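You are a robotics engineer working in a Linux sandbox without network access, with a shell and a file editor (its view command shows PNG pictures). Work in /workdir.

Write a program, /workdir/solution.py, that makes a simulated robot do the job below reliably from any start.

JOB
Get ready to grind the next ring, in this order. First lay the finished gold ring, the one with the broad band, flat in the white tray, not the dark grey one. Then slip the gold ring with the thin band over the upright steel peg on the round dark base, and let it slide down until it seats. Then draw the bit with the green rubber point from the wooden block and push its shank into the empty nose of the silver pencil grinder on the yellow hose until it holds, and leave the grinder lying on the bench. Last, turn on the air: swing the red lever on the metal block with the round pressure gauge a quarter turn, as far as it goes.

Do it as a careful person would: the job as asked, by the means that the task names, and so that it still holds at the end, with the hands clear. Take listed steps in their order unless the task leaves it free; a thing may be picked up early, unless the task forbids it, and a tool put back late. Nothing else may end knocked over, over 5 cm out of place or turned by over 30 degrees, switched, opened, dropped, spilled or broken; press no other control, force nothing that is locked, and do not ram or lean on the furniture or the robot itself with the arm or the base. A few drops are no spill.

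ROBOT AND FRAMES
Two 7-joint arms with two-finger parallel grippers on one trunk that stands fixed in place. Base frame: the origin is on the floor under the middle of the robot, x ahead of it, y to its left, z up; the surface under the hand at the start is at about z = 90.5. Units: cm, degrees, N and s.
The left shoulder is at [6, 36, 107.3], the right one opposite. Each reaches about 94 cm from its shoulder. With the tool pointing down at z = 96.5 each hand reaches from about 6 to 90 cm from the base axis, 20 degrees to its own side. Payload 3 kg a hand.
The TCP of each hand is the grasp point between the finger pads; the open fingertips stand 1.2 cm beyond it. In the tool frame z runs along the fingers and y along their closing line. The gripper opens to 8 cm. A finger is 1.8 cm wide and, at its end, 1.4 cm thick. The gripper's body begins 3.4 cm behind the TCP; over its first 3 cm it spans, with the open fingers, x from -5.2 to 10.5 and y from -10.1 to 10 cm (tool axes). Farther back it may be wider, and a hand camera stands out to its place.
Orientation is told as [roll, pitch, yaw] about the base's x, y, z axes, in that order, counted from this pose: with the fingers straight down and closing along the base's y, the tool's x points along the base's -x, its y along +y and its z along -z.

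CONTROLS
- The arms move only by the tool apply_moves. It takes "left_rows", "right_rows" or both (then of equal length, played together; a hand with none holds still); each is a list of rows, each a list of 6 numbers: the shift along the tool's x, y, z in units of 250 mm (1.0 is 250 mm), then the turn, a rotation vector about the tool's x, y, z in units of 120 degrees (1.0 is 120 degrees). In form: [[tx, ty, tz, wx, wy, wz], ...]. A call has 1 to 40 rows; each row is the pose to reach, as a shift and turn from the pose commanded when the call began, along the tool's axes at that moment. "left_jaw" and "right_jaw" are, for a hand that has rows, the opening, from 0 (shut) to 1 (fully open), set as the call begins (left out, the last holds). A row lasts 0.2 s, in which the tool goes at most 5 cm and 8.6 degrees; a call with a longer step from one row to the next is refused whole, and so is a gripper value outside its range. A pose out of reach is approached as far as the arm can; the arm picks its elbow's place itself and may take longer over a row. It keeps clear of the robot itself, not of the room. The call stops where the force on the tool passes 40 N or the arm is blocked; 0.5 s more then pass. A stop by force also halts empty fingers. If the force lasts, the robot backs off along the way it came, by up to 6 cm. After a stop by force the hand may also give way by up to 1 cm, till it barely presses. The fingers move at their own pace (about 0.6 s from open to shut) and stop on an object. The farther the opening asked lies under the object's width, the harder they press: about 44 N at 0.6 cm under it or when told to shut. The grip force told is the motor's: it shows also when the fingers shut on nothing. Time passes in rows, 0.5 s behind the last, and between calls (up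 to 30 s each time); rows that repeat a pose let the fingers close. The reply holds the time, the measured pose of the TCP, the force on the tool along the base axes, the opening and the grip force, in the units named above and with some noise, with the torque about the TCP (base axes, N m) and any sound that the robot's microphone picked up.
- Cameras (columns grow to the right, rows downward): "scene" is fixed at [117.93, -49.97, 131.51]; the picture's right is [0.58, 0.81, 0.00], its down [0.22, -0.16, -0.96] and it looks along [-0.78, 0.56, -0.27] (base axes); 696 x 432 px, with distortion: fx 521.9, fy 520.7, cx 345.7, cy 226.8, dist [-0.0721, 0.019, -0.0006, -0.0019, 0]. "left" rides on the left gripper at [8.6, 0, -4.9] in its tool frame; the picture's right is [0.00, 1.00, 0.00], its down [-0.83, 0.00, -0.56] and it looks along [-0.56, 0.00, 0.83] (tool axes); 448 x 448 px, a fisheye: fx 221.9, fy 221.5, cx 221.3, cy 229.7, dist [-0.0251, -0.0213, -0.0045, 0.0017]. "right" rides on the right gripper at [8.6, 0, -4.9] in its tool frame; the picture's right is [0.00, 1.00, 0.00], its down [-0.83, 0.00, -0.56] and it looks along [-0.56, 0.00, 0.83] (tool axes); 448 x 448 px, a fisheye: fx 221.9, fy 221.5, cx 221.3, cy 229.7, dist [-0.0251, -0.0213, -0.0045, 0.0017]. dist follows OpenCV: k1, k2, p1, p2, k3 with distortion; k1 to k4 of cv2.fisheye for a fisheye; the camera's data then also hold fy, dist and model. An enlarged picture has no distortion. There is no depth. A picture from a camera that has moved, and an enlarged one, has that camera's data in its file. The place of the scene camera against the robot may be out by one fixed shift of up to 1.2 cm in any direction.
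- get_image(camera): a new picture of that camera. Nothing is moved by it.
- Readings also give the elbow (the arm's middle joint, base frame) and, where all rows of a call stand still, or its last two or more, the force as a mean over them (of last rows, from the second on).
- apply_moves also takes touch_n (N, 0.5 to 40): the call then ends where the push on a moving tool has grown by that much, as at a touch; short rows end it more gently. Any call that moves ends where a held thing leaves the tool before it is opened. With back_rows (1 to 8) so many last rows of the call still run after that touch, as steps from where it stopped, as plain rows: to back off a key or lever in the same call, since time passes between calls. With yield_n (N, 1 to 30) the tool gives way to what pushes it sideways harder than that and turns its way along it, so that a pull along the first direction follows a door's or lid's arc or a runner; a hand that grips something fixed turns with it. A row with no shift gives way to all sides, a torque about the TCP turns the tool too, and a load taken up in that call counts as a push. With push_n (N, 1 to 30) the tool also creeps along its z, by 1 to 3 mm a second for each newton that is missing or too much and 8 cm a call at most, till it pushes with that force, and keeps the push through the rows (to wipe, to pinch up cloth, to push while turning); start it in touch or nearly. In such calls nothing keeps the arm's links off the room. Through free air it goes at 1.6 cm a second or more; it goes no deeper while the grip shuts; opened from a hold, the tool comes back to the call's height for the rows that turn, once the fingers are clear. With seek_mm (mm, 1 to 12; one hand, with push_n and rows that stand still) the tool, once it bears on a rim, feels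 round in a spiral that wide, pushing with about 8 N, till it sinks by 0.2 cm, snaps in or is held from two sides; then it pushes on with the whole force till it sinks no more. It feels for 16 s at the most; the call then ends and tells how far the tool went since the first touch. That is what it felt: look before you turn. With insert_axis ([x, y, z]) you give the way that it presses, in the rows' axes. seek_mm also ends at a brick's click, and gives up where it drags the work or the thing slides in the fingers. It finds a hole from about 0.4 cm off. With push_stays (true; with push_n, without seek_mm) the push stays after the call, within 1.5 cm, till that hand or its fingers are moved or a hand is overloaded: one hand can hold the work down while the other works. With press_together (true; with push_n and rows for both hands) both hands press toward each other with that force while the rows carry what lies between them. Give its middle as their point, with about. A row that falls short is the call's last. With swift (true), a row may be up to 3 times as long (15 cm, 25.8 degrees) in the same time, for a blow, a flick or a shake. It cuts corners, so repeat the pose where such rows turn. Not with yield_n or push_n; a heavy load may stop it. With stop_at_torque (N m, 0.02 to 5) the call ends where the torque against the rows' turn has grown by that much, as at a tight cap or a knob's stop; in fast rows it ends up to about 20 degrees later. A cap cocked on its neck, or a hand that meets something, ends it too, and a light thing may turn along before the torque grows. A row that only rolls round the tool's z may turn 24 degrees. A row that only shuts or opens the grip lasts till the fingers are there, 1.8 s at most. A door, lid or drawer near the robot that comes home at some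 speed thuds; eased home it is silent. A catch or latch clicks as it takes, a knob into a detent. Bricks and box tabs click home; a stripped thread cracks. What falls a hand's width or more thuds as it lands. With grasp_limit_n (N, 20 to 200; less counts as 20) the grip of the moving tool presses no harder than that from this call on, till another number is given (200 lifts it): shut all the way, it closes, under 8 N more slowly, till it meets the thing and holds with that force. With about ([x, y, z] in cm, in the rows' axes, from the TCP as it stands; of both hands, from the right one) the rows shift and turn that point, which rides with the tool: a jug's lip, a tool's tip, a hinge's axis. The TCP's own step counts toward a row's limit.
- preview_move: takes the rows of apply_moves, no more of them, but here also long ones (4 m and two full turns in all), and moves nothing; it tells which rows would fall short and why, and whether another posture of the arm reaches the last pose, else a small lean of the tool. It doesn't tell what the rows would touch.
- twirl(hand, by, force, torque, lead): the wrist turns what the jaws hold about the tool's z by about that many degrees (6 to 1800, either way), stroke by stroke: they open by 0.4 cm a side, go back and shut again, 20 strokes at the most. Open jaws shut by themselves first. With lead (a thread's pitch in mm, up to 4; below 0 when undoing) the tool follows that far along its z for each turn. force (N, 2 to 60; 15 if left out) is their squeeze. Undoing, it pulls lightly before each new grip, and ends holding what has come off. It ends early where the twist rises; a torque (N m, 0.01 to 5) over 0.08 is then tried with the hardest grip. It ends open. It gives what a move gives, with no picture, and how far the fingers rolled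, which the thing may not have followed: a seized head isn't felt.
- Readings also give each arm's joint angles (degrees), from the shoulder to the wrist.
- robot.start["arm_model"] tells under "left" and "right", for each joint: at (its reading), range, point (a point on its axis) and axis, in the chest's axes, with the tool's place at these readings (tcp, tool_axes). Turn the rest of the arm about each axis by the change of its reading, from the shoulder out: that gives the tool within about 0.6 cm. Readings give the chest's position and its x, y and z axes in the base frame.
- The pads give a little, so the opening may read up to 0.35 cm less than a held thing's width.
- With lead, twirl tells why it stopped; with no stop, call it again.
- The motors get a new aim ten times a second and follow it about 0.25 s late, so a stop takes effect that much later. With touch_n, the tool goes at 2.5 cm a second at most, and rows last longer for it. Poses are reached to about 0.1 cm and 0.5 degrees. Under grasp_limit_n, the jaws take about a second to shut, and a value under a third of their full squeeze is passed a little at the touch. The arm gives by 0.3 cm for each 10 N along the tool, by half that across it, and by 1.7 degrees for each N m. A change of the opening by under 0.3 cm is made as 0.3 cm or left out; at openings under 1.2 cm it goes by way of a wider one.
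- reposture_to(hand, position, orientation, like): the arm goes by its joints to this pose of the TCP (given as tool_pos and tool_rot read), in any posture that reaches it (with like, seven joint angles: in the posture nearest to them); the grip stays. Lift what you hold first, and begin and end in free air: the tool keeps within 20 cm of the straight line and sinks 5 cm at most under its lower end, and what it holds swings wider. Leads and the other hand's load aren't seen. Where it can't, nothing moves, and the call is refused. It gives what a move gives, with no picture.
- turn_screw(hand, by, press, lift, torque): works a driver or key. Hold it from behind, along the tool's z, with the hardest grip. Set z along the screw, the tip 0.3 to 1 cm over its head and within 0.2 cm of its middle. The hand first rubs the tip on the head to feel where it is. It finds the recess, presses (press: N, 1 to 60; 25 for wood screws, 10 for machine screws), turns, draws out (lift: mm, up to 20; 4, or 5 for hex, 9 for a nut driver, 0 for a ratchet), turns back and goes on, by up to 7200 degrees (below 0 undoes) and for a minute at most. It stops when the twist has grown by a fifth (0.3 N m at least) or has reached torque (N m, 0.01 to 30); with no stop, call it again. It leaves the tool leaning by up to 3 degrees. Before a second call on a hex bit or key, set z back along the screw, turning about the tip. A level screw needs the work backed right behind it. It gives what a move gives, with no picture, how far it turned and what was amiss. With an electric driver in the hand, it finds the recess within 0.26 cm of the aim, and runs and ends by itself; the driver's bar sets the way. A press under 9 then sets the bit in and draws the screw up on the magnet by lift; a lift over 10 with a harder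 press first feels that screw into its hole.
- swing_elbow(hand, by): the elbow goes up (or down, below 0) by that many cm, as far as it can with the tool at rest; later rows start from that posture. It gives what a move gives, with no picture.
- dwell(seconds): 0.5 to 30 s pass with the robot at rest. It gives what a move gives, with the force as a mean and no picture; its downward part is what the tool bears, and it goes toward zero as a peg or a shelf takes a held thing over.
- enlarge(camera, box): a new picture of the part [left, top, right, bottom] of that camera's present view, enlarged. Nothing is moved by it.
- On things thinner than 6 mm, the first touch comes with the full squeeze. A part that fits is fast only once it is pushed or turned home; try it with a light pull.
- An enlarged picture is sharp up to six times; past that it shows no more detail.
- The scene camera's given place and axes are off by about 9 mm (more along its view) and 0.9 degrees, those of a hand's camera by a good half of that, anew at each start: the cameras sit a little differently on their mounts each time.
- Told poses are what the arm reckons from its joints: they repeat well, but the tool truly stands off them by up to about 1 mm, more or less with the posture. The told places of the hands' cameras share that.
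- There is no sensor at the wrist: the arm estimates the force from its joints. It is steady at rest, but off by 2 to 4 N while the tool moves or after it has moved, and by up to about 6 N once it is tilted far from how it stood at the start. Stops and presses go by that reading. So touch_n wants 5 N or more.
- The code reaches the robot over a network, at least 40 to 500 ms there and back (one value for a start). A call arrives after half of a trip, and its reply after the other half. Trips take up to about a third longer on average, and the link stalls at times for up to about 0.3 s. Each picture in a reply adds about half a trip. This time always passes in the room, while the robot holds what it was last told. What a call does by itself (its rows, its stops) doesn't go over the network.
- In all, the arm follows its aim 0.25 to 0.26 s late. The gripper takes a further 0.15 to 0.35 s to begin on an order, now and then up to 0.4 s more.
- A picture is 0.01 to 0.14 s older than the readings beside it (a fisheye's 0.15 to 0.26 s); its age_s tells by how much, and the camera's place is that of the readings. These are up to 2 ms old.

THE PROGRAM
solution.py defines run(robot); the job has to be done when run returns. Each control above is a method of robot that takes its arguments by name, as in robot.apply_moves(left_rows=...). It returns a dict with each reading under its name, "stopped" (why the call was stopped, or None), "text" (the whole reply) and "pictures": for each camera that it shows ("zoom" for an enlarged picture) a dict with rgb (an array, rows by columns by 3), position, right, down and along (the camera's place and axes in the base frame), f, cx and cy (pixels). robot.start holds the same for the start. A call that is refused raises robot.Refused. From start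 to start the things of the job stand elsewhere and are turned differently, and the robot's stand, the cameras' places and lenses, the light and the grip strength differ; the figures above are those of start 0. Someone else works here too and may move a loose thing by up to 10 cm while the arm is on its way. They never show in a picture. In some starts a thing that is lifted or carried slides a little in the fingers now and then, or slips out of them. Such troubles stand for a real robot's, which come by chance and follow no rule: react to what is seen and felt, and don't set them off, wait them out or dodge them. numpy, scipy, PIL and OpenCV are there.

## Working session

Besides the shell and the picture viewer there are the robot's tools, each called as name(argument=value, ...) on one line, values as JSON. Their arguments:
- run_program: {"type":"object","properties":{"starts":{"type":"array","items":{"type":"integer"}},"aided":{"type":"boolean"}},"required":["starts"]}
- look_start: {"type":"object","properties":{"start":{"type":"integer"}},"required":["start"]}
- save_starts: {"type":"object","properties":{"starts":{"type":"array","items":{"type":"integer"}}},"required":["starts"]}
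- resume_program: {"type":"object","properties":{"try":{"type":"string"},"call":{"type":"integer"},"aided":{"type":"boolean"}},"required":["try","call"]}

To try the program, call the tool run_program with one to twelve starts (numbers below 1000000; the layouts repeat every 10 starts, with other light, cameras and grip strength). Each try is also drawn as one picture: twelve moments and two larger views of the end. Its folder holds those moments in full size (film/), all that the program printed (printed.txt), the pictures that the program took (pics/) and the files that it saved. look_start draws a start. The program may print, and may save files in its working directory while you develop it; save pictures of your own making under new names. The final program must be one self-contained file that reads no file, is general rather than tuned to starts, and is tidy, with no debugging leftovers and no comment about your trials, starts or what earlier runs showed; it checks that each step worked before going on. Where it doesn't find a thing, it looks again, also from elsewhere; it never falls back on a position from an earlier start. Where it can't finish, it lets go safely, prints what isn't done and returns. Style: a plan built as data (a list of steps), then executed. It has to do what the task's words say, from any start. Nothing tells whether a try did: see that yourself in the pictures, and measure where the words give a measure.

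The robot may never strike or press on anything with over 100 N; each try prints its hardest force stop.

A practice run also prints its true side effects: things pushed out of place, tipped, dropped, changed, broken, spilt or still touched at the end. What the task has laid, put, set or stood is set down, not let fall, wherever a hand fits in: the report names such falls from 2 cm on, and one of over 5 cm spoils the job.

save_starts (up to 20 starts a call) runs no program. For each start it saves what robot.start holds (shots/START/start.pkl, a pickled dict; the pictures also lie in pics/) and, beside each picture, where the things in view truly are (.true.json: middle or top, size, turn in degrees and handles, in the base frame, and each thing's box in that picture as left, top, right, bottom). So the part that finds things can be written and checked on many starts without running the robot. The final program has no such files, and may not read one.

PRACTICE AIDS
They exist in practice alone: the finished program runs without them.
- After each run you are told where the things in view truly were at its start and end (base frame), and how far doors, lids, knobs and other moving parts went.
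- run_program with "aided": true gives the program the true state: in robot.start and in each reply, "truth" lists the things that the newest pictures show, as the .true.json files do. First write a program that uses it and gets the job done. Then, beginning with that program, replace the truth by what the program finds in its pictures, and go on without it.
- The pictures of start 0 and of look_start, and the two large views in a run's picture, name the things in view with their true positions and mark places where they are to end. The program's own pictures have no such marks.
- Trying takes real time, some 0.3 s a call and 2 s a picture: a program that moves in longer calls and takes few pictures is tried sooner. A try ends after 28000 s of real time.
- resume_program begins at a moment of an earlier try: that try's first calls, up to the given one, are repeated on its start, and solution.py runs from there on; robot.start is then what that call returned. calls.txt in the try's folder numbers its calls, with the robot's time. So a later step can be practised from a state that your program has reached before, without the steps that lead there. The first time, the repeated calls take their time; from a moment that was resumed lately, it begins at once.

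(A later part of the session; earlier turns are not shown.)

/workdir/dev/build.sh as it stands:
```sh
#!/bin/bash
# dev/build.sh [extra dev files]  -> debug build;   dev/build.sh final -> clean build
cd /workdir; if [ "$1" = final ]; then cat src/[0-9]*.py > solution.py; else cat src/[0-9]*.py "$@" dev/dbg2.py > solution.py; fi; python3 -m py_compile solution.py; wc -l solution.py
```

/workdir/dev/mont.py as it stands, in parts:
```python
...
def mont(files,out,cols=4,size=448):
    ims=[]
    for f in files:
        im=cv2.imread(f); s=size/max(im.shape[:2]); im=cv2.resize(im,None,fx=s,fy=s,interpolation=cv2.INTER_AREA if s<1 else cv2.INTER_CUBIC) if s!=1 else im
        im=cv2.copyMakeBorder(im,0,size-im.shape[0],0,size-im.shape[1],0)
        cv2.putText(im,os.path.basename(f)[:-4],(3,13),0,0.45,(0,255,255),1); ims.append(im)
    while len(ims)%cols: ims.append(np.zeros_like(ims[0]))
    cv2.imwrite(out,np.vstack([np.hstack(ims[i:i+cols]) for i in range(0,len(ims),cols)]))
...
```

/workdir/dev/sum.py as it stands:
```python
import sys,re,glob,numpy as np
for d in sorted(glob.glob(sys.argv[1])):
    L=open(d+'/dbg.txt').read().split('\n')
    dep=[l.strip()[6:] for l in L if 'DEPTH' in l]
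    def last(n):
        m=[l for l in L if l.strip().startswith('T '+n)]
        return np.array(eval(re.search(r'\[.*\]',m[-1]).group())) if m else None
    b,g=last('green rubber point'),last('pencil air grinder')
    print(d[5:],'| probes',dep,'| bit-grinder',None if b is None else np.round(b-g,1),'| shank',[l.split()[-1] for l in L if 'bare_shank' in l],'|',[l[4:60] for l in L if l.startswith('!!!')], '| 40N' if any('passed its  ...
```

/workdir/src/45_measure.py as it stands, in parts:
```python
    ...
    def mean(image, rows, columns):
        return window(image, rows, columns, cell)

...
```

run_program(starts=[74,75,76,77,78,79,80,81,82,83])

```text
start 74: the program ran to its end; ended at 472 s after 268 calls; force stops 0; side effects: none; picture: runs/035_start74/film.png
truly, at the start (base frame, cm): broad cast ring middle [48.1, 15.8, 90.8], turned -10.0 degrees; white ring tray top [51.1, 47.1, 90.8], turned -98.0 degrees; rough ring middle [41.5, 20.6, 90.7], turned -155.0 degrees; steel ring peg top [48.7, -8.0, 94.4], turned 92.0 degrees; pencil air grinder middle [62.5, -10.2, 91.5], turned 80.0 degrees; red air cock middle [69.0, -33.7, 96.7], turned to 0.0 degrees (shut 0.0, open 90.0); wooden ring stick middle [66.8, 26.0, 91.6], turned 94.0 degrees; red rouge bar middle [75.0, 19.0, 91.6], turned 100.0 degrees; cotton polishing mop middle [71.0, -50.5, 102.0], turned to 0.0 degrees (shut 0.0, open 360.0); white felt bob middle [81.0, 10.0, 93.5], turned 90.0 degrees; yellow grinder hose middle [71.3, -21.8, 91.8]; green rubber point middle [81.1, 4.1, 93.6], turned 90.0 degrees; yellow polishing cloth middle [75.2, 40.3, 90.6], its own corners [[84.0, 31.8, 90.6], [83.6, 48.6, 90.7], [66.9, 48.4, 90.8], [67.2, 31.7, 90.6]],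 100% lying open; wooden bit block middle [81.0, 7.0, 91.5], turned 90.0 degrees; blow gun trigger middle [67.2, -1.3, 91.4], turned to -0.0 degrees (shut 0.0, open 14.0); blue blow gun middle [69.6, 1.5, 91.4], turned 90.0 degrees
truly, at the end (base frame, cm): broad cast ring middle [50.9, 47.3, 91.2], turned -10.0 degrees; white ring tray top [51.1, 47.2, 90.8], turned -98.0 degrees; rough ring middle [48.6, -8.0, 95.4], turned -166.0 degrees; steel ring peg top [48.7, -8.0, 94.4], turned 92.0 degrees; pencil air grinder middle [62.7, -10.1, 91.5], turned 79.0 degrees; red air cock middle [70.8, -32.0, 96.7], turned to 90.0 degrees (shut 0.0, open 90.0); white ring tray middle [51.1, 47.2, 91.3], turned -98.0 degrees; wooden ring stick middle [66.8, 26.0, 91.6], turned 94.0 degrees; vice jaw middle [38.2, -62.0, 97.5], slid to -0.0 (shut 0.0, open 8.0); yellow polishing cloth middle [75.2, 40.3, 90.6], its own corners [[84.0, 31.8, 90.6], [83.6, 48.6, 90.7], [66.9, 48.4, 90.8], [67.2, 31.7, 90.6]], 100% lying open; red rouge bar middle [75.0, 19.0, 91.6], turned 100.0 degrees; vice screw bar middle [30.7, -62.0, 95.1], turned to -0.0 degrees (shut 0.0, open 200.0); cotton polishing mop middle [71.0, -50.5, 102.0], turned to 0.0 degrees (shut 0.0, open 360.0); white felt bob middle [81.0, 10.4, 93.5], turned 91.0 degrees; press ram middle [88.0, 56.0, 104.2], slid to 0.0 (shut 0.0, open 4.2); blow gun trigger middle [67.2, -1.3, 91.4], turned to -0.0 degrees (shut 0.0, open 14.0)
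truly, parts that move: red air cock turns from 0 (shut) to 90 (open) degrees: 0 at the start, 0 to 90 on the way, 90 at the end; cotton polishing mop turns from 0 (shut) to 360 (open) degrees: 0 at the start, 0 to 0 on the way, 0 at the end; blow gun trigger turns from 0 (shut) to 14 (open) degrees: -0 at the start, -0 to -0 on the way, -0 at the end; vice jaw slides from 0 (shut) to 80 (open) mm: -0 at the start, -0 to -0 on the way, -0 at the end; vice screw bar turns from 0 (shut) to 200 (open) degrees: -0 at the start, -0 to -0 on the way, -0 at the end; knurled throttle collar turns from 0 (shut) to 90 (open) degrees: 0 at the start, 0 to 0.1 on the way, 0.1 at the end; press ram slides from 0 (shut) to 42 (open) mm: 0 at the start, 0 to 0 on the way, 0 at the end; bench scale tare button slides from 0 (shut) to 2 (open) mm: -0 at the start, -0 to -0 on the way, -0 at the end
All done.

start 75: the program ran to its end; ended at 310 s after 171 calls; force stops 0; side effects: none; picture: runs/035_start75/film.png
truly, at the start (base frame, cm): broad cast ring middle [57.8, 10.7, 90.8], turned 71.0 degrees; white ring tray top [47.9, 37.8, 90.8], turned 155.0 degrees; rough ring middle [48.5, 21.5, 90.7], turned 154.0 degrees; steel ring peg top [45.6, 8.4, 94.4], turned 77.0 degrees; pencil air grinder middle [62.5, -5.2, 91.5], turned 80.0 degrees; red air cock middle [69.0, -28.7, 96.7], turned to 0.0 degrees (shut 0.0, open 90.0); yellow grinder hose middle [71.3, -16.8, 91.8]; knurled throttle collar middle [60.2, -5.1, 91.4], turned to 0.0 degrees (shut 0.0, open 90.0); cotton polishing mop middle [71.0, -45.5, 102.0], turned to 0.0 degrees (shut 0.0, open 360.0); steel ring peg middle [45.6, 8.4, 94.7], turned 77.0 degrees; blue blow gun hose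 middle [76.8, -4.8, 91.0]; blow gun trigger middle [67.2, 3.7, 91.4], turned to -0.0 degrees (shut 0.0, open 14.0); wooden ring stick middle [66.8, 31.0, 91.6], turned 94.0 degrees; blue blow gun middle [69.6, 6.5, 91.4], turned 90.0 degrees; white ring tray middle [47.9, 37.8, 91.3], turned 155.0 degrees; red rouge bar middle [75.0, 24.0, 91.6], turned 100.0 degrees
truly, at the end (base frame, cm): broad cast ring middle [47.9, 37.9, 91.2], turned 3.0 degrees; white ring tray top [47.9, 37.8, 90.8], turned 155.0 degrees; rough ring middle [45.5, 8.4, 95.4], turned -169.0 degrees; steel ring peg top [45.6, 8.4, 94.4], turned 77.0 degrees; pencil air grinder middle [62.9, -5.1, 91.5], turned 81.0 degrees; red air cock middle [70.8, -27.0, 96.7], turned to 90.0 degrees (shut 0.0, open 90.0); white ring tray middle [47.9, 37.8, 91.3], turned 155.0 degrees; wooden ring stick middle [66.8, 31.0, 91.6], turned 94.0 degrees; vice jaw middle [38.2, -57.0, 97.5], slid to -0.0 (shut 0.0, open 8.0); red rouge bar middle [75.0, 24.0, 91.6], turned 100.0 degrees; vice screw bar middle [30.7, -57.0, 95.1], turned to -0.0 degrees (shut 0.0, open 200.0); steel ring peg middle [45.6, 8.4, 94.7], turned 77.0 degrees; yellow polishing cloth middle [75.2, 45.3, 90.6], its own corners [[84.0, 36.8, 90.6], [83.6, 53.6, 90.7], [66.9, 53.4, 90.8], [67.2, 36.7, 90.6]], 100% lying open; cotton polishing mop middle [71.0, -45.5, 102.0], turned to 0.0 degrees (shut 0.0, open 360.0); white felt bob middle [81.0, 15.3, 93.5], turned 92.0 degrees; blow gun trigger middle [67.2, 3.6, 91.4], turned to -0.0 degrees (shut 0.0, open 14.0)
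truly, parts that move: red air cock turns from 0 (shut) to 90 (open) degrees: 0 at the start, 0 to 90 on the way, 90 at the end; knurled throttle collar turns from 0 (shut) to 90 (open) degrees: 0 at the start, 0 to 0 on the way, 0 at the end; cotton polishing mop turns from 0 (shut) to 360 (open) degrees: 0 at the start, 0 to 0 on the way, 0 at the end; blow gun trigger turns from 0 (shut) to 14 (open) degrees: -0 at the start, -0 to -0 on the way, -0 at the end; vice jaw slides from 0 (shut) to 80 (open) mm: -0 at the start, -0 to -0 on the way, -0 at the end; vice screw bar turns from 0 (shut) to 200 (open) degrees: -0 at the start, -0 to -0 on the way, -0 at the end; press ram slides from 0 (shut) to 42 (open) mm: 0 at the start, 0 to 0 on the way, 0 at the end; blue cleaner button slides from 0 (shut) to 2 (open) mm: -0 at the start, -0 to -0 on the way, -0 at the end
All done.

start 76: the program ran to its end; ended at 566 s after 358 calls; force stops 0; side effects: none; picture: runs/035_start76/film.png
truly, at the start (base frame, cm): broad cast ring middle [46.5, 23.2, 90.8], turned 10.0 degrees; white ring tray top [46.1, 33.8, 90.8], turned -8.0 degrees; rough ring middle [45.7, -5.8, 90.7], turned 51.0 degrees; steel ring peg top [44.6, 5.2, 94.4], turned 47.0 degrees; pencil air grinder middle [62.5, -5.2, 91.5], turned 80.0 degrees; red air cock middle [69.0, -28.7, 96.7], turned to 0.0 degrees (shut 0.0, open 90.0); wooden ring stick middle [66.8, 31.0, 91.6], turned 94.0 degrees; cotton polishing mop middle [71.0, -45.5, 102.0], turned to 0.0 degrees (shut 0.0, open 360.0); yellow grinder hose middle [71.3, -16.8, 91.8]; white ring tray middle [46.1, 33.8, 91.3], turned -8.0 degrees; steel ring peg middle [44.6, 5.2, 94.7], turned 47.0 degrees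; knurled throttle collar middle [60.2, -5.1, 91.4], turned to 0.0 degrees (shut 0.0, open 90.0); red rouge bar middle [75.0, 24.0, 91.6], turned 100.0 degrees; blow gun trigger middle [67.2, 3.7, 91.4], turned to -0.0 degrees (shut 0.0, open 14.0); white felt bob middle [81.0, 15.0, 93.5], turned 90.0 degrees; blue blow gun middle [69.6, 6.5, 91.4], turned 90.0 degrees
truly, at the end (base frame, cm): broad cast ring middle [46.0, 33.9, 91.2], turned 0.0 degrees; white ring tray top [46.1, 33.8, 90.8], turned -8.0 degrees; rough ring middle [44.7, 5.2, 95.4], turned -19.0 degrees; steel ring peg top [44.6, 5.2, 94.4], turned 47.0 degrees; pencil air grinder middle [62.8, -5.0, 91.5], turned 81.0 degrees; red air cock middle [70.8, -27.0, 96.7], turned to 90.0 degrees (shut 0.0, open 90.0); white ring tray middle [46.1, 33.8, 91.3], turned -8.0 degrees; wooden ring stick middle [66.8, 31.0, 91.6], turned 94.0 degrees; vice jaw middle [38.2, -57.0, 97.5], slid to -0.0 (shut 0.0, open 8.0); red rouge bar middle [75.0, 24.0, 91.6], turned 100.0 degrees; vice screw bar middle [30.7, -57.0, 95.1], turned to -0.0 degrees (shut 0.0, open 200.0); yellow polishing cloth middle [75.2, 45.3, 90.6], its own corners [[84.0, 36.8, 90.6], [83.6, 53.6, 90.7], [66.9, 53.4, 90.8], [67.2, 36.7, 90.6]], 100% lying open; cotton polishing mop middle [71.0, -45.5, 102.0], turned to 0.0 degrees (shut 0.0, open 360.0); steel ring peg middle [44.6, 5.2, 94.7], turned 47.0 degrees; white felt bob middle [81.1, 15.3, 93.5], turned 91.0 degrees; blow gun trigger middle [67.2, 3.7, 91.4], turned to -0.0 degrees (shut 0.0, open 14.0)
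truly, parts that move: red air cock turns from 0 (shut) to 90 (open) degrees: 0 at the start, 0 to 90 on the way, 90 at the end; cotton polishing mop turns from 0 (shut) to 360 (open) degrees: 0 at the start, 0 to 0 on the way, 0 at the end; knurled throttle collar turns from 0 (shut) to 90 (open) degrees: 0 at the start, 0 to 0.2 on the way, 0.2 at the end; blow gun trigger turns from 0 (shut) to 14 (open) degrees: -0 at the start, -0 to -0 on the way, -0 at the end; vice jaw slides from 0 (shut) to 80 (open) mm: -0 at the start, -0 to -0 on the way, -0 at the end; vice screw bar turns from 0 (shut) to 200 (open) degrees: -0 at the start, -0 to -0 on the way, -0 at the end; press ram slides from 0 (shut) to 42 (open) mm: 0 at the start, 0 to 0 on the way, 0 at the end; blue cleaner button slides from 0 (shut) to 2 (open) mm: -0 at the start, -0 to -0 on the way, -0 at the end
Setback while trying to push the green bit into the grinder's nose: the shank doesn't find the bore
All done.

start 77: the program ran to its end; ended at 443 s after 289 calls; force stops 0; side effects: none; picture: runs/035_start77/film.png
truly, at the start (base frame, cm): broad cast ring middle [35.0, 40.0, 90.8], turned 12.0 degrees; white ring tray top [50.0, 41.6, 90.8], turned -80.0 degrees; rough ring middle [53.2, 6.7, 90.7], turned -176.0 degrees; steel ring peg top [45.9, 25.5, 94.4], turned 102.0 degrees; pencil air grinder middle [57.5, -5.2, 91.5], turned 80.0 degrees; red air cock middle [64.0, -28.8, 96.7], turned to 0.0 degrees (shut 0.0, open 90.0); steel ring peg middle [45.9, 25.5, 94.7], turned 102.0 degrees; white ring tray middle [50.0, 41.6, 91.3], turned -80.0 degrees; wooden ring stick middle [61.8, 31.0, 91.6], turned 94.0 degrees; knurled throttle collar middle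 [55.2, -5.1, 91.4], turned to 0.0 degrees (shut 0.0, open 90.0); red rouge bar middle [70.0, 24.0, 91.6], turned 100.0 degrees; yellow polishing cloth middle [70.2, 45.2, 90.6], its own corners [[79.0, 36.8, 90.6], [78.6, 53.5, 90.7], [61.9, 53.3, 90.8], [62.2, 36.7, 90.6]], 100% lying open; blow gun trigger middle [62.2, 3.7, 91.4], turned to -0.0 degrees (shut 0.0, open 14.0); yellow grinder hose middle [66.2, -16.8, 91.8]; blue blow gun middle [64.6, 6.5, 91.4], turned 90.0 degrees
truly, at the end (base frame, cm): broad cast ring middle [50.0, 41.3, 91.2], turned 12.0 degrees; white ring tray top [50.0, 41.6, 90.8], turned -80.0 degrees; rough ring middle [45.8, 25.5, 95.4], turned -152.0 degrees; steel ring peg top [45.9, 25.5, 94.4], turned 102.0 degrees; pencil air grinder middle [57.8, -5.1, 91.5], turned 80.0 degrees; red air cock middle [65.8, -27.0, 96.7], turned to 90.0 degrees (shut 0.0, open 90.0); white ring tray middle [50.0, 41.6, 91.3], turned -80.0 degrees; steel ring peg middle [45.9, 25.5, 94.7], turned 102.0 degrees; wooden ring stick middle [61.8, 31.0, 91.6], turned 94.0 degrees; red rouge bar middle [70.0, 24.0, 91.6], turned 100.0 degrees; vice jaw middle [33.2, -57.0, 97.5], slid to -0.0 (shut 0.0, open 8.0); yellow polishing cloth middle [70.2, 45.2, 90.6], its own corners [[79.0, 36.8, 90.6], [78.6, 53.5, 90.7], [61.9, 53.3, 90.8], [62.2, 36.7, 90.6]], 100% lying open; cotton polishing mop middle [66.0, -45.6, 102.0], turned to 0.0 degrees (shut 0.0, open 360.0); vice screw bar middle [25.7, -57.0, 95.1], turned to -0.0 degrees (shut 0.0, open 200.0); white felt bob middle [76.1, 15.1, 93.5], turned 90.0 degrees; blow gun trigger middle [62.2, 3.6, 91.4], turned to -0.0 degrees (shut 0.0, open 14.0)
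truly, parts that move: red air cock turns from 0 (shut) to 90 (open) degrees: 0 at the start, 0 to 90 on the way, 90 at the end; knurled throttle collar turns from 0 (shut) to 90 (open) degrees: 0 at the start, 0 to 0 on the way, 0 at the end; blow gun trigger turns from 0 (shut) to 14 (open) degrees: -0 at the start, -0 to -0 on the way, -0 at the end; vice jaw slides from 0 (shut) to 80 (open) mm: -0 at the start, -0 to -0 on the way, -0 at the end; cotton polishing mop turns from 0 (shut) to 360 (open) degrees: 0 at the start, 0 to 0 on the way, 0 at the end; vice screw bar turns from 0 (shut) to 200 (open) degrees: -0 at the start, -0 to -0 on the way, -0 at the end; press ram slides from 0 (shut) to 42 (open) mm: 0 at the start, 0 to 0 on the way, 0 at the end; bench scale tare button slides from 0 (shut) to 2 (open) mm: -0 at the start, -0 to -0 on the way, -0 at the end
Setback while trying to push the green bit into the grinder's nose: the shank doesn't find the bore
All done.

start 78: the program ran to its end; ended at 319 s after 171 calls; force stops 0; side effects: none; picture: runs/035_start78/film.png
truly, at the start (base frame, cm): broad cast ring middle [46.5, 13.9, 90.8], turned 70.0 degrees; white ring tray top [48.2, 33.0, 90.8], turned -158.0 degrees; rough ring middle [49.8, 2.9, 90.7], turned 125.0 degrees; steel ring peg top [36.9, 1.9, 94.4], turned 91.0 degrees; pencil air grinder middle [57.5, -10.2, 91.5], turned 80.0 degrees; red air cock middle [64.0, -33.8, 96.7], turned to 0.0 degrees (shut 0.0, open 90.0); cotton polishing mop middle [66.0, -50.6, 102.0], turned to 0.0 degrees (shut 0.0, open 360.0); yellow grinder hose middle [66.2, -21.8, 91.8]; wooden ring stick middle [61.8, 26.0, 91.6], turned 94.0 degrees; red rouge bar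 middle [70.0, 19.0, 91.6], turned 100.0 degrees; knurled throttle collar middle [55.2, -10.1, 91.4], turned to 0.0 degrees (shut 0.0, open 90.0); white felt bob middle [76.0, 10.0, 93.5], turned 90.0 degrees; green rubber point middle [76.1, 4.1, 93.6], turned 90.0 degrees; blow gun trigger middle [62.2, -1.3, 91.4], turned to -0.0 degrees (shut 0.0, open 14.0); white ring tray middle [48.2, 33.0, 91.3], turned -158.0 degrees; blue cleaner button middle [89.8, -45.1, 92.7], slid to -0.0 (shut 0.0, open 0.2)
truly, at the end (base frame, cm): broad cast ring middle [47.9, 33.2, 91.2], turned 9.0 degrees; white ring tray top [48.2, 33.1, 90.8], turned -158.0 degrees; rough ring middle [36.8, 1.9, 95.4], turned 155.0 degrees; steel ring peg top [36.9, 1.9, 94.4], turned 91.0 degrees; pencil air grinder middle [57.3, -10.1, 91.5], turned 79.0 degrees; red air cock middle [65.8, -32.0, 96.7], turned to 90.0 degrees (shut 0.0, open 90.0); white ring tray middle [48.2, 33.1, 91.3], turned -158.0 degrees; wooden ring stick middle [61.8, 26.0, 91.6], turned 94.0 degrees; yellow polishing cloth middle [70.2, 40.2, 90.6], its own corners [[79.0, 31.8, 90.6], [78.6, 48.5, 90.7], [61.9, 48.3, 90.8], [62.2, 31.7, 90.6]], 100% lying open; red rouge bar middle [70.0, 19.0, 91.6], turned 100.0 degrees; cotton polishing mop middle [66.0, -50.6, 102.0], turned to 0.0 degrees (shut 0.0, open 360.0); vice jaw middle [33.2, -62.0, 97.5], slid to -0.0 (shut 0.0, open 8.0); vice screw bar middle [25.7, -62.0, 95.1], turned to -0.0 degrees (shut 0.0, open 200.0); white felt bob middle [76.0, 10.0, 93.5], turned 91.0 degrees; press ram middle [83.0, 56.0, 104.2], slid to 0.0 (shut 0.0, open 4.2); steel ring peg middle [36.9, 1.9, 94.7], turned 91.0 degrees
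truly, parts that move: red air cock turns from 0 (shut) to 90 (open) degrees: 0 at the start, 0 to 90 on the way, 90 at the end; cotton polishing mop turns from 0 (shut) to 360 (open) degrees: 0 at the start, 0 to 0 on the way, 0 at the end; knurled throttle collar turns from 0 (shut) to 90 (open) degrees: 0 at the start, 0 to 0 on the way, 0 at the end; blow gun trigger turns from 0 (shut) to 14 (open) degrees: -0 at the start, -0 to -0 on the way, -0 at the end; blue cleaner button slides from 0 (shut) to 2 (open) mm: -0 at the start, -0 to -0 on the way, -0 at the end; vice jaw slides from 0 (shut) to 80 (open) mm: -0 at the start, -0 to -0 on the way, -0 at the end; vice screw bar turns from 0 (shut) to 200 (open) degrees: -0 at the start, -0 to -0 on the way, -0 at the end; press ram slides from 0 (shut) to 42 (open) mm: 0 at the start, 0 to 0 on the way, 0 at the end
All done.

start 79: the program ran to its end; ended at 284 s after 168 calls; force stops 0; side effects: none; picture: runs/035_start79/film.png
truly, at the start (base frame, cm): broad cast ring middle [40.3, 40.5, 90.8], turned -16.0 degrees; white ring tray top [52.6, 49.6, 90.8], turned -89.0 degrees; rough ring middle [46.5, 24.3, 90.7], turned -56.0 degrees; steel ring peg top [44.0, 5.9, 94.4], turned 83.0 degrees; pencil air grinder middle [57.5, -5.2, 91.5], turned 80.0 degrees; red air cock middle [64.0, -28.8, 96.7], turned to 0.0 degrees (shut 0.0, open 90.0); knurled throttle collar middle [55.2, -5.1, 91.4], turned to 0.0 degrees (shut 0.0, open 90.0); yellow grinder hose middle [66.2, -16.8, 91.8]; blow gun trigger middle [62.2, 3.7, 91.4], turned to -0.0 degrees (shut 0.0, open 14.0); blue blow gun hose middle [71.8, -4.8, 91.0]; blue blow gun middle [64.6, 6.5, 91.4], turned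 90.0 degrees; steel ring peg middle [44.0, 5.9, 94.7], turned 83.0 degrees; green rubber point middle [76.1, 9.1, 93.6], turned 90.0 degrees; wooden ring stick middle [61.8, 31.0, 91.6], turned 94.0 degrees; cotton polishing mop middle [66.0, -45.6, 102.0], turned to 0.0 degrees (shut 0.0, open 360.0); red rouge bar middle [70.0, 24.0, 91.6], turned 100.0 degrees
truly, at the end (base frame, cm): broad cast ring middle [52.6, 49.7, 91.2], turned -2.0 degrees; white ring tray top [52.6, 49.6, 90.8], turned -89.0 degrees; rough ring middle [44.1, 5.9, 95.4], turned -17.0 degrees; steel ring peg top [44.0, 5.9, 94.4], turned 83.0 degrees; pencil air grinder middle [57.9, -5.0, 91.5], turned 79.0 degrees; red air cock middle [65.8, -27.0, 96.7], turned to 90.0 degrees (shut 0.0, open 90.0); wooden ring stick middle [61.8, 31.0, 91.6], turned 94.0 degrees; white ring tray middle [52.6, 49.6, 91.3], turned -89.0 degrees; red rouge bar middle [70.0, 24.0, 91.6], turned 100.0 degrees; vice jaw middle [33.2, -57.0, 97.5], slid to -0.0 (shut 0.0, open 8.0); yellow polishing cloth middle [70.2, 45.2, 90.6], its own corners [[79.0, 36.8, 90.6], [78.6, 53.5, 90.7], [61.9, 53.3, 90.8], [62.2, 36.7, 90.6]], 100% lying open; cotton polishing mop middle [66.0, -45.6, 102.0], turned to 0.0 degrees (shut 0.0, open 360.0); vice screw bar middle [25.7, -57.0, 95.1], turned to -0.0 degrees (shut 0.0, open 200.0); white felt bob middle [76.1, 15.2, 93.5], turned 91.0 degrees; steel ring peg middle [44.0, 5.9, 94.7], turned 83.0 degrees; blow gun trigger middle [62.2, 3.6, 91.4], turned to -0.0 degrees (shut 0.0, open 14.0)
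truly, parts that move: red air cock turns from 0 (shut) to 90 (open) degrees: 0 at the start, 0 to 90 on the way, 90 at the end; knurled throttle collar turns from 0 (shut) to 90 (open) degrees: 0 at the start, 0 to 0 on the way, -0 at the end; blow gun trigger turns from 0 (shut) to 14 (open) degrees: -0 at the start, -0 to -0 on the way, -0 at the end; cotton polishing mop turns from 0 (shut) to 360 (open) degrees: 0 at the start, 0 to 0 on the way, 0 at the end; vice jaw slides from 0 (shut) to 80 (open) mm: -0 at the start, -0 to -0 on the way, -0 at the end; vice screw bar turns from 0 (shut) to 200 (open) degrees: -0 at the start, -0 to -0 on the way, -0 at the end; press ram slides from 0 (shut) to 42 (open) mm: 0 at the start, 0 to 0 on the way, 0 at the end; press lever turns from 0 (shut) to 110 (open) degrees: -0 at the start, -0 to -0 on the way, -0 at the end
All done.

start 80: the program ran to its end; ended at 610 s after 341 calls; force stops 0; side effects: none; picture: runs/035_start80/film.png
truly, at the start (base frame, cm): broad cast ring middle [56.2, 8.3, 90.8], turned -55.0 degrees; white ring tray top [50.7, 46.3, 90.8], turned 179.0 degrees; rough ring middle [60.1, 21.9, 90.7], turned -97.0 degrees; steel ring peg top [48.2, -7.0, 94.4], turned 179.0 degrees; pencil air grinder middle [62.5, -5.2, 91.5], turned 79.0 degrees; red air cock middle [69.0, -28.8, 96.7], turned to 0.0 degrees (shut 0.0, open 90.0); cotton polishing mop middle [71.0, -45.6, 102.0], turned to 0.0 degrees (shut 0.0, open 360.0); wooden ring stick middle [66.8, 31.0, 91.6], turned 94.0 degrees; yellow grinder hose middle [71.6, -17.0, 91.9]; white ring tray middle [50.7, 46.3, 91.3], turned 179.0 degrees; steel ring peg middle [48.2, -7.0, 94.7], turned 179.0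 degrees; knurled throttle collar middle [60.2, -5.1, 91.4], turned to 0.0 degrees (shut 0.0, open 90.0); blow gun trigger middle [67.2, 3.7, 91.4], turned to -0.0 degrees (shut 0.0, open 14.0); red rouge bar middle [75.0, 24.0, 91.6], turned 100.0 degrees; blue blow gun middle [69.6, 6.5, 91.4], turned 90.0 degrees
truly, at the end (base frame, cm): broad cast ring middle [50.5, 46.2, 91.2], turned -15.0 degrees; white ring tray top [50.7, 46.2, 90.8], turned 179.0 degrees; rough ring middle [48.1, -7.0, 95.4], turned -180.0 degrees; steel ring peg top [48.2, -7.0, 94.4], turned 179.0 degrees; pencil air grinder middle [62.8, -5.0, 91.5], turned 79.0 degrees; red air cock middle [70.8, -27.0, 96.7], turned to 90.0 degrees (shut 0.0, open 90.0); white ring tray middle [50.7, 46.2, 91.3], turned 179.0 degrees; wooden ring stick middle [66.8, 31.0, 91.6], turned 94.0 degrees; vice jaw middle [38.2, -57.0, 97.5], slid to -0.0 (shut 0.0, open 8.0); red rouge bar middle [75.0, 24.0, 91.6], turned 100.0 degrees; vice screw bar middle [30.7, -57.0, 95.1], turned to -0.0 degrees (shut 0.0, open 200.0); yellow polishing cloth middle [75.2, 45.2, 90.6], its own corners [[84.0, 36.8, 90.6], [83.6, 53.5, 90.7], [66.9, 53.3, 90.8], [67.2, 36.7, 90.6]], 100% lying open; cotton polishing mop middle [71.0, -45.6, 102.0], turned to 0.0 degrees (shut 0.0, open 360.0); white felt bob middle [81.1, 15.8, 93.5], turned 90.0 degrees; blow gun trigger middle [67.2, 3.7, 91.4], turned to -0.0 degrees (shut 0.0, open 14.0); blue blow gun middle [69.6, 6.5, 91.4], turned 90.0 degrees
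truly, parts that move: red air cock turns from 0 (shut) to 90 (open) degrees: 0 at the start, 0 to 90 on the way, 90 at the end; cotton polishing mop turns from 0 (shut) to 360 (open) degrees: 0 at the start, 0 to 0 on the way, 0 at the end; knurled throttle collar turns from 0 (shut) to 90 (open) degrees: 0 at the start, 0 to 0 on the way, 0 at the end; blow gun trigger turns from 0 (shut) to 14 (open) degrees: -0 at the start, -0 to -0 on the way, -0 at the end; vice jaw slides from 0 (shut) to 80 (open) mm: -0 at the start, -0 to -0 on the way, -0 at the end; vice screw bar turns from 0 (shut) to 200 (open) degrees: -0 at the start, -0 to -0 on the way, -0 at the end; press ram slides from 0 (shut) to 42 (open) mm: 0 at the start, 0 to 0 on the way, 0 at the end; bench scale tare button slides from 0 (shut) to 2 (open) mm: -0 at the start, -0 to -0 on the way, -0 at the end
Setback while trying to push the green bit into the grinder's nose: the left hand stopped: stopped in row 5 (left hand): the held thing left the tool; the commanded pose is now the measured one
Setback while trying to push the green bit into the grinder's nose: the left hand stopped: stopped in row 16 (left hand): the held thing left the tool; the commanded pose is now the measured one
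Setback while trying to push the green bit into the grinder's nose: the left hand stopped: stopped in row 8 (left hand): the held thing left the tool; the commanded pose is now the measured one
Setback while trying to push the green bit into the grinder's nose: the bit has rolled away
Setback while trying to push the green bit into the grinder's nose: the bit has rolled away
All done.

start 81: the program ran to its end; ended at 305 s after 169 calls; force stops 0; side effects: none; picture: runs/035_start81/film.png
truly, at the start (base frame, cm): broad cast ring middle [33.7, 30.2, 90.8], turned 93.0 degrees; white ring tray top [41.9, 50.5, 90.8], turned -162.0 degrees; rough ring middle [42.9, 15.4, 90.7], turned -112.0 degrees; steel ring peg top [38.4, 5.8, 94.4], turned -19.0 degrees; pencil air grinder middle [57.5, -0.2, 91.5], turned 80.0 degrees; red air cock middle [64.0, -23.7, 96.7], turned to 0.0 degrees (shut 0.0, open 90.0); wooden ring stick middle [61.8, 36.0, 91.6], turned 94.0 degrees; red rouge bar middle [70.0, 29.0, 91.6], turned 100.0 degrees; blow gun trigger middle [62.2, 8.7, 91.4], turned to -0.0 degrees (shut 0.0, open 14.0); blue blow gun middle [64.6, 11.5, 91.4], turned 90.0 degrees; steel ring peg middle [38.4, 5.8, 94.7], turned -19.0 degrees; white felt bob middle [76.0, 20.0, 93.5], turned 90.0 degrees; knurled throttle collar middle [55.2, -0.1, 91.4], turned to 0.0 degrees (shut 0.0, open 90.0); green rubber point middle [76.1, 14.1, 93.6], turned 90.0 degrees; cotton polishing mop middle [66.0, -40.5, 102.0], turned to 0.0 degrees (shut 0.0, open 360.0); yellow grinder hose middle [66.3, -11.8, 91.8]
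truly, at the end (base frame, cm): broad cast ring middle [41.5, 50.5, 91.2], turned -165.0 degrees; white ring tray top [41.9, 50.5, 90.8], turned -162.0 degrees; rough ring middle [38.5, 5.8, 95.4], turned -22.0 degrees; steel ring peg top [38.4, 5.8, 94.4], turned -19.0 degrees; pencil air grinder middle [57.6, -0.3, 91.5], turned 80.0 degrees; red air cock middle [65.8, -22.0, 96.7], turned to 90.0 degrees (shut 0.0, open 90.0); wooden ring stick middle [61.8, 36.0, 91.6], turned 94.0 degrees; red rouge bar middle [70.0, 29.0, 91.6], turned 100.0 degrees; vice jaw middle [33.2, -52.0, 97.5], slid to -0.0 (shut 0.0, open 8.0); white ring tray middle [41.9, 50.5, 91.3], turned -162.0 degrees; cotton polishing mop middle [66.0, -40.5, 102.0], turned to 0.0 degrees (shut 0.0, open 360.0); yellow polishing cloth middle [70.2, 50.3, 90.6], its own corners [[79.0, 41.8, 90.6], [78.6, 58.6, 90.7], [61.9, 58.4, 90.8], [62.2, 41.7, 90.6]], 100% lying open; vice screw bar middle [25.7, -52.0, 95.1], turned to -0.0 degrees (shut 0.0, open 200.0); white felt bob middle [76.1, 20.2, 93.5], turned 92.0 degrees; blow gun trigger middle [62.2, 8.7, 91.4], turned to -0.0 degrees (shut 0.0, open 14.0); blue blow gun middle [64.6, 11.5, 91.4], turned 90.0 degrees
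truly, parts that move: red air cock turns from 0 (shut) to 90 (open) degrees: 0 at the start, 0 to 90 on the way, 90 at the end; blow gun trigger turns from 0 (shut) to 14 (open) degrees: -0 at the start, -0 to -0 on the way, -0 at the end; knurled throttle collar turns from 0 (shut) to 90 (open) degrees: 0 at the start, 0 to 0.1 on the way, 0 at the end; cotton polishing mop turns from 0 (shut) to 360 (open) degrees: 0 at the start, 0 to 0 on the way, 0 at the end; vice jaw slides from 0 (shut) to 80 (open) mm: -0 at the start, -0 to -0 on the way, -0 at the end; vice screw bar turns from 0 (shut) to 200 (open) degrees: -0 at the start, -0 to -0 on the way, -0 at the end; bench scale tare button slides from 0 (shut) to 2 (open) mm: -0 at the start, -0 to -0 on the way, -0 at the end; press ram slides from 0 (shut) to 42 (open) mm: 0 at the start, 0 to 0 on the way, 0 at the end
All done.

start 82: the program ran to its end; ended at 304 s after 189 calls; force stops 0; side effects: none; picture: runs/035_start82/film.png
truly, at the start (base frame, cm): broad cast ring middle [57.4, 31.3, 90.8], turned 157.0 degrees; white ring tray top [53.0, 48.7, 90.8], turned -6.0 degrees; rough ring middle [52.5, 29.1, 90.7], turned 154.0 degrees; steel ring peg top [46.7, 4.6, 94.4], turned 23.0 degrees; pencil air grinder middle [67.5, -5.2, 91.5], turned 80.0 degrees; red air cock middle [74.0, -28.8, 96.7], turned to 0.0 degrees (shut 0.0, open 90.0); steel ring peg middle [46.7, 4.6, 94.7], turned 23.0 degrees; wooden ring stick middle [71.8, 31.0, 91.6], turned 94.0 degrees; white ring tray middle [53.0, 48.7, 91.3], turned -6.0 degrees; knurled throttle collar middle [65.2, -5.1, 91.4], turned to 0.0 degrees (shut 0.0, open 90.0); red rouge bar middle [80.0, 24.0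, 91.6], turned 100.0 degrees; blow gun trigger middle [72.2, 3.7, 91.4], turned to -0.0 degrees (shut 0.0, open 14.0)
truly, at the end (base frame, cm): broad cast ring middle [52.8, 48.8, 91.2], turned 157.0 degrees; white ring tray top [53.0, 48.7, 90.8], turned -6.0 degrees; rough ring middle [46.6, 4.6, 95.4], turned 163.0 degrees; steel ring peg top [46.7, 4.6, 94.4], turned 23.0 degrees; pencil air grinder middle [67.9, -5.0, 91.5], turned 80.0 degrees; red air cock middle [75.8, -27.0, 96.7], turned to 90.0 degrees (shut 0.0, open 90.0); white ring tray middle [53.0, 48.7, 91.3], turned -6.0 degrees; vice jaw middle [43.2, -57.0, 97.5], slid to -0.0 (shut 0.0, open 8.0); wooden ring stick middle [71.8, 31.0, 91.6], turned 94.0 degrees; vice screw bar middle [35.7, -57.0, 95.1], turned to -0.0 degrees (shut 0.0, open 200.0); steel ring peg middle [46.7, 4.6, 94.7], turned 23.0 degrees; red rouge bar middle [80.0, 24.0, 91.6], turned 100.0 degrees; yellow polishing cloth middle [80.2, 45.2, 90.6], its own corners [[89.0, 36.8, 90.6], [88.6, 53.5, 90.7], [71.9, 53.3, 90.8], [72.2, 36.7, 90.6]], 100% lying open; cotton polishing mop middle [76.0, -45.6, 102.0], turned to 0.0 degrees (shut 0.0, open 360.0); blow gun trigger middle [72.2, 3.6, 91.4], turned to -0.0 degrees (shut 0.0, open 14.0); white felt bob middle [86.1, 15.3, 93.5], turned 91.0 degrees
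truly, parts that move: red air cock turns from 0 (shut) to 90 (open) degrees: 0 at the start, 0 to 90 on the way, 90 at the end; knurled throttle collar turns from 0 (shut) to 90 (open) degrees: 0 at the start, 0 to 0 on the way, 0 at the end; blow gun trigger turns from 0 (shut) to 14 (open) degrees: -0 at the start, -0 to -0 on the way, -0 at the end; vice jaw slides from 0 (shut) to 80 (open) mm: -0 at the start, -0 to -0 on the way, -0 at the end; vice screw bar turns from 0 (shut) to 200 (open) degrees: -0 at the start, -0 to -0 on the way, -0 at the end; cotton polishing mop turns from 0 (shut) to 360 (open) degrees: 0 at the start, 0 to 0 on the way, 0 at the end; press ram slides from 0 (shut) to 42 (open) mm: 0 at the start, 0 to 0 on the way, 0 at the end; bench scale tare button slides from 0 (shut) to 2 (open) mm: -0 at the start, -0 to -0 on the way, -0 at the end
All done.

start 83: the program ran to its end; ended at 319 s after 167 calls; force stops 0; side effects: none; picture: runs/035_start83/film.png
truly, at the start (base frame, cm): broad cast ring middle [43.7, 10.6, 90.8], turned -29.0 degrees; white ring tray top [43.1, 42.1, 90.8], turned 48.0 degrees; rough ring middle [52.9, 9.2, 90.7], turned -98.0 degrees; steel ring peg top [55.0, 22.5, 94.4], turned -154.0 degrees; pencil air grinder middle [62.5, -0.2, 91.5], turned 80.0 degrees; red air cock middle [69.0, -23.7, 96.7], turned to 0.0 degrees (shut 0.0, open 90.0); steel ring peg middle [55.0, 22.5, 94.7], turned -154.0 degrees; knurled throttle collar middle [60.2, -0.1, 91.4], turned to 0.0 degrees (shut 0.0, open 90.0); yellow grinder hose middle [71.3, -11.8, 91.8]; cotton polishing mop middle [71.0, -40.5, 102.0], turned to 0.0 degrees (shut 0.0, open 360.0); wooden ring stick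 middle [66.8, 36.0, 91.6], turned 94.0 degrees; white ring tray middle [43.1, 42.1, 91.3], turned 48.0 degrees; blow gun trigger middle [67.2, 8.7, 91.4], turned to -0.0 degrees (shut 0.0, open 14.0); blue blow gun middle [69.6, 11.5, 91.4], turned 90.0 degrees; red rouge bar middle [75.0, 29.0, 91.6], turned 100.0 degrees
truly, at the end (base frame, cm): broad cast ring middle [42.9, 42.1, 91.2], turned -18.0 degrees; white ring tray top [43.1, 42.2, 90.8], turned 48.0 degrees; rough ring middle [54.9, 22.5, 95.4], turned 168.0 degrees; steel ring peg top [55.0, 22.5, 94.4], turned -154.0 degrees; pencil air grinder middle [63.0, -0.1, 91.5], turned 81.0 degrees; red air cock middle [70.8, -22.0, 96.7], turned to 90.0 degrees (shut 0.0, open 90.0); steel ring peg middle [55.0, 22.5, 94.7], turned -154.0 degrees; white ring tray middle [43.1, 42.2, 91.3], turned 48.0 degrees; wooden ring stick middle [66.8, 36.0, 91.6], turned 94.0 degrees; vice jaw middle [38.2, -52.0, 97.5], slid to -0.0 (shut 0.0, open 8.0); vice screw bar middle [30.7, -52.0, 95.1], turned to -0.0 degrees (shut 0.0, open 200.0); red rouge bar middle [75.0, 29.0, 91.6], turned 100.0 degrees; cotton polishing mop middle [71.0, -40.5, 102.0], turned to 0.0 degrees (shut 0.0, open 360.0); yellow polishing cloth middle [75.2, 50.3, 90.6], its own corners [[84.0, 41.8, 90.6], [83.6, 58.6, 90.7], [66.9, 58.4, 90.8], [67.2, 41.7, 90.6]], 100% lying open; blow gun trigger middle [67.2, 8.7, 91.4], turned to -0.0 degrees (shut 0.0, open 14.0); blue blow gun middle [69.6, 11.5, 91.4], turned 91.0 degrees
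truly, parts that move: red air cock turns from 0 (shut) to 90 (open) degrees: 0 at the start, 0 to 90 on the way, 90 at the end; knurled throttle collar turns from 0 (shut) to 90 (open) degrees: 0 at the start, 0 to 0 on the way, 0 at the end; cotton polishing mop turns from 0 (shut) to 360 (open) degrees: 0 at the start, 0 to 0 on the way, 0 at the end; blow gun trigger turns from 0 (shut) to 14 (open) degrees: -0 at the start, -0 to -0 on the way, -0 at the end; vice jaw slides from 0 (shut) to 80 (open) mm: -0 at the start, -0 to -0 on the way, -0 at the end; vice screw bar turns from 0 (shut) to 200 (open) degrees: -0 at the start, -0 to -0 on the way, -0 at the end; blue cleaner button slides from 0 (shut) to 2 (open) mm: -0 at the start, -0 to -0 on the way, -0 at the end
All done.
```

```bash
cd /workdir; cp solution.py dev/old/solution_035.py; ls runs/035_start76/pics | tail -12; head -c 600 runs/035_start76/calls.txt; cat dev/mont.py | head -20
```

```text
384_right.json
384_right.png
386_right.json
386_right.png
388_zoom.json
388_zoom.png
389_zoom.json
389_zoom.png
391_zoom.json
391_zoom.png
401_zoom.json
401_zoom.png
1 2.5 s apply_moves
2 5.4 s apply_moves
3 5.5 s enlarge
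4 7.8 s apply_moves
5 7.9 s enlarge
6 9.9 s apply_moves
7 10.1 s enlarge
8 11.8 s apply_moves
9 11.9 s enlarge
10 13.6 s apply_moves
11 13.7 s enlarge
12 15.5 s apply_moves
13 15.8 s enlarge
14 18.7 s apply_moves
15 18.8 s enlarge
16 23.2 s apply_moves
17 26.0 s apply_moves
18 28.8 s apply_moves
19 28.9 s enlarge
20 31.4 s apply_moves
21 31.5 s enlarge
22 33.6 s apply_moves
23 33.7 s enlarge
24 35.4 s apply_moves
25 35.5 s enlarge
26 37.1 s apply_moves
27 37.2 s enlarge
28 38.9 s apply_moves
29 39.0 s enlarge
30 42.0 s apply_moves
31 42.1import sys, cv2, numpy as np, glob, os
def mont(files,out,cols=4,size=448):
    ims=[]
    for f in files:
        im=cv2.imread(f); s=size/max(im.shape[:2]); im=cv2.resize(im,None,fx=s,fy=s,interpolation=cv2.INTER_AREA if s<1 else cv2.INTER_CUBIC) if s!=1 else im
        im=cv2.copyMakeBorder(im,0,size-im.shape[0],0,size-im.shape[1],0)
        cv2.putText(im,os.path.basename(f)[:-4],(3,13),0,0.45,(0,255,255),1); ims.append(im)
    while len(ims)%cols: ims.append(np.zeros_like(ims[0]))
    cv2.imwrite(out,np.vstack([np.hstack(ims[i:i+cols]) for i in range(0,len(ims),cols)]))
if __name__=='__main__':
    mont(sys.argv[4:],sys.argv[1],int(sys.argv[2]),int(sys.argv[3]))
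```

```bash
cd /workdir; cat > dev/ends.sh <<'EOF'
#!/bin/bash
# dev/ends.sh 035 : the look at the lying grinder's bit (3rd last zoom) of each try -> v/a.png
cd /workdir; rm -rf v/e; mkdir -p v/e; for d in runs/$1_start*; do python3 - $d <<'PY'
import sys,glob,json,shutil,cv2,numpy as np
d=sys.argv[1]; z=sorted(glob.glob(d+'/pics/*_zoom.png'))[-6:]
def g(f):
    i=cv2.imread(f).astype(int); return ((i[...,1]>i[...,2]+25)&(i[...,1]>i[...,0]+10)).mean()
shutil.copy(max(z[-5:],key=g),'v/e/'+d.split('_')[-1]+'.png')
PY
done; python3 dev/mont.py v/a.png ${2:-5} ${3:-250} v/e/*.png
EOF
chmod +x dev/ends.sh; dev/ends.sh 035; dev/build.sh
```

```text
1606 solution.py
```

View /workdir/v/a.png

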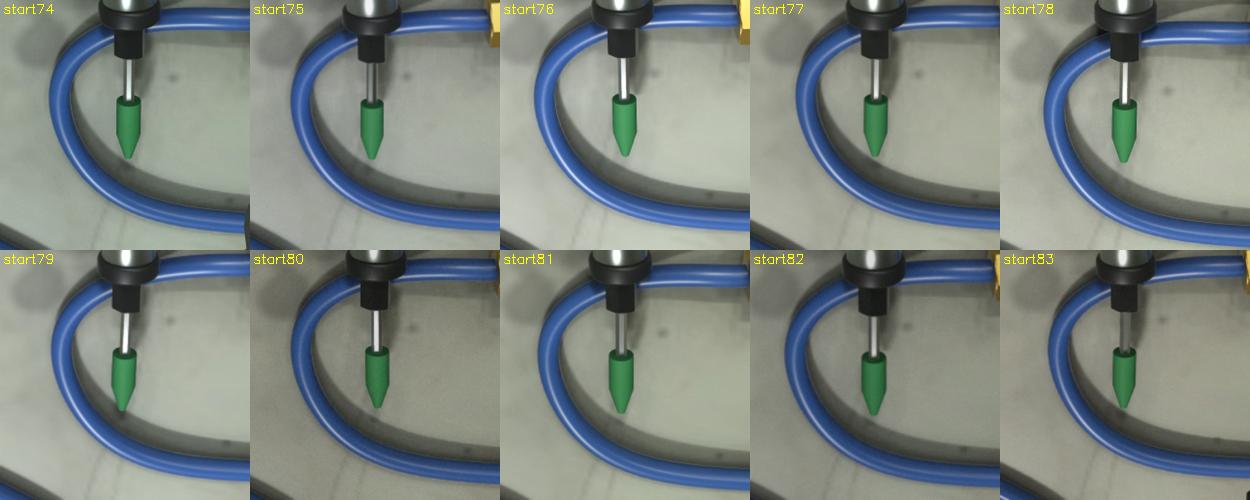

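```bash
cd /workdir; cat dev/x_bitonly.py; dev/build.sh dev/x_bitonly.py
```

```text
# ---- dev: only the bit and the grinder; log the depths
del PLAN[-1],PLAN[1:3]
1610 solution.py
```

```bash
cd /workdir; dev/build.sh
```

```text
1606 solution.py
```

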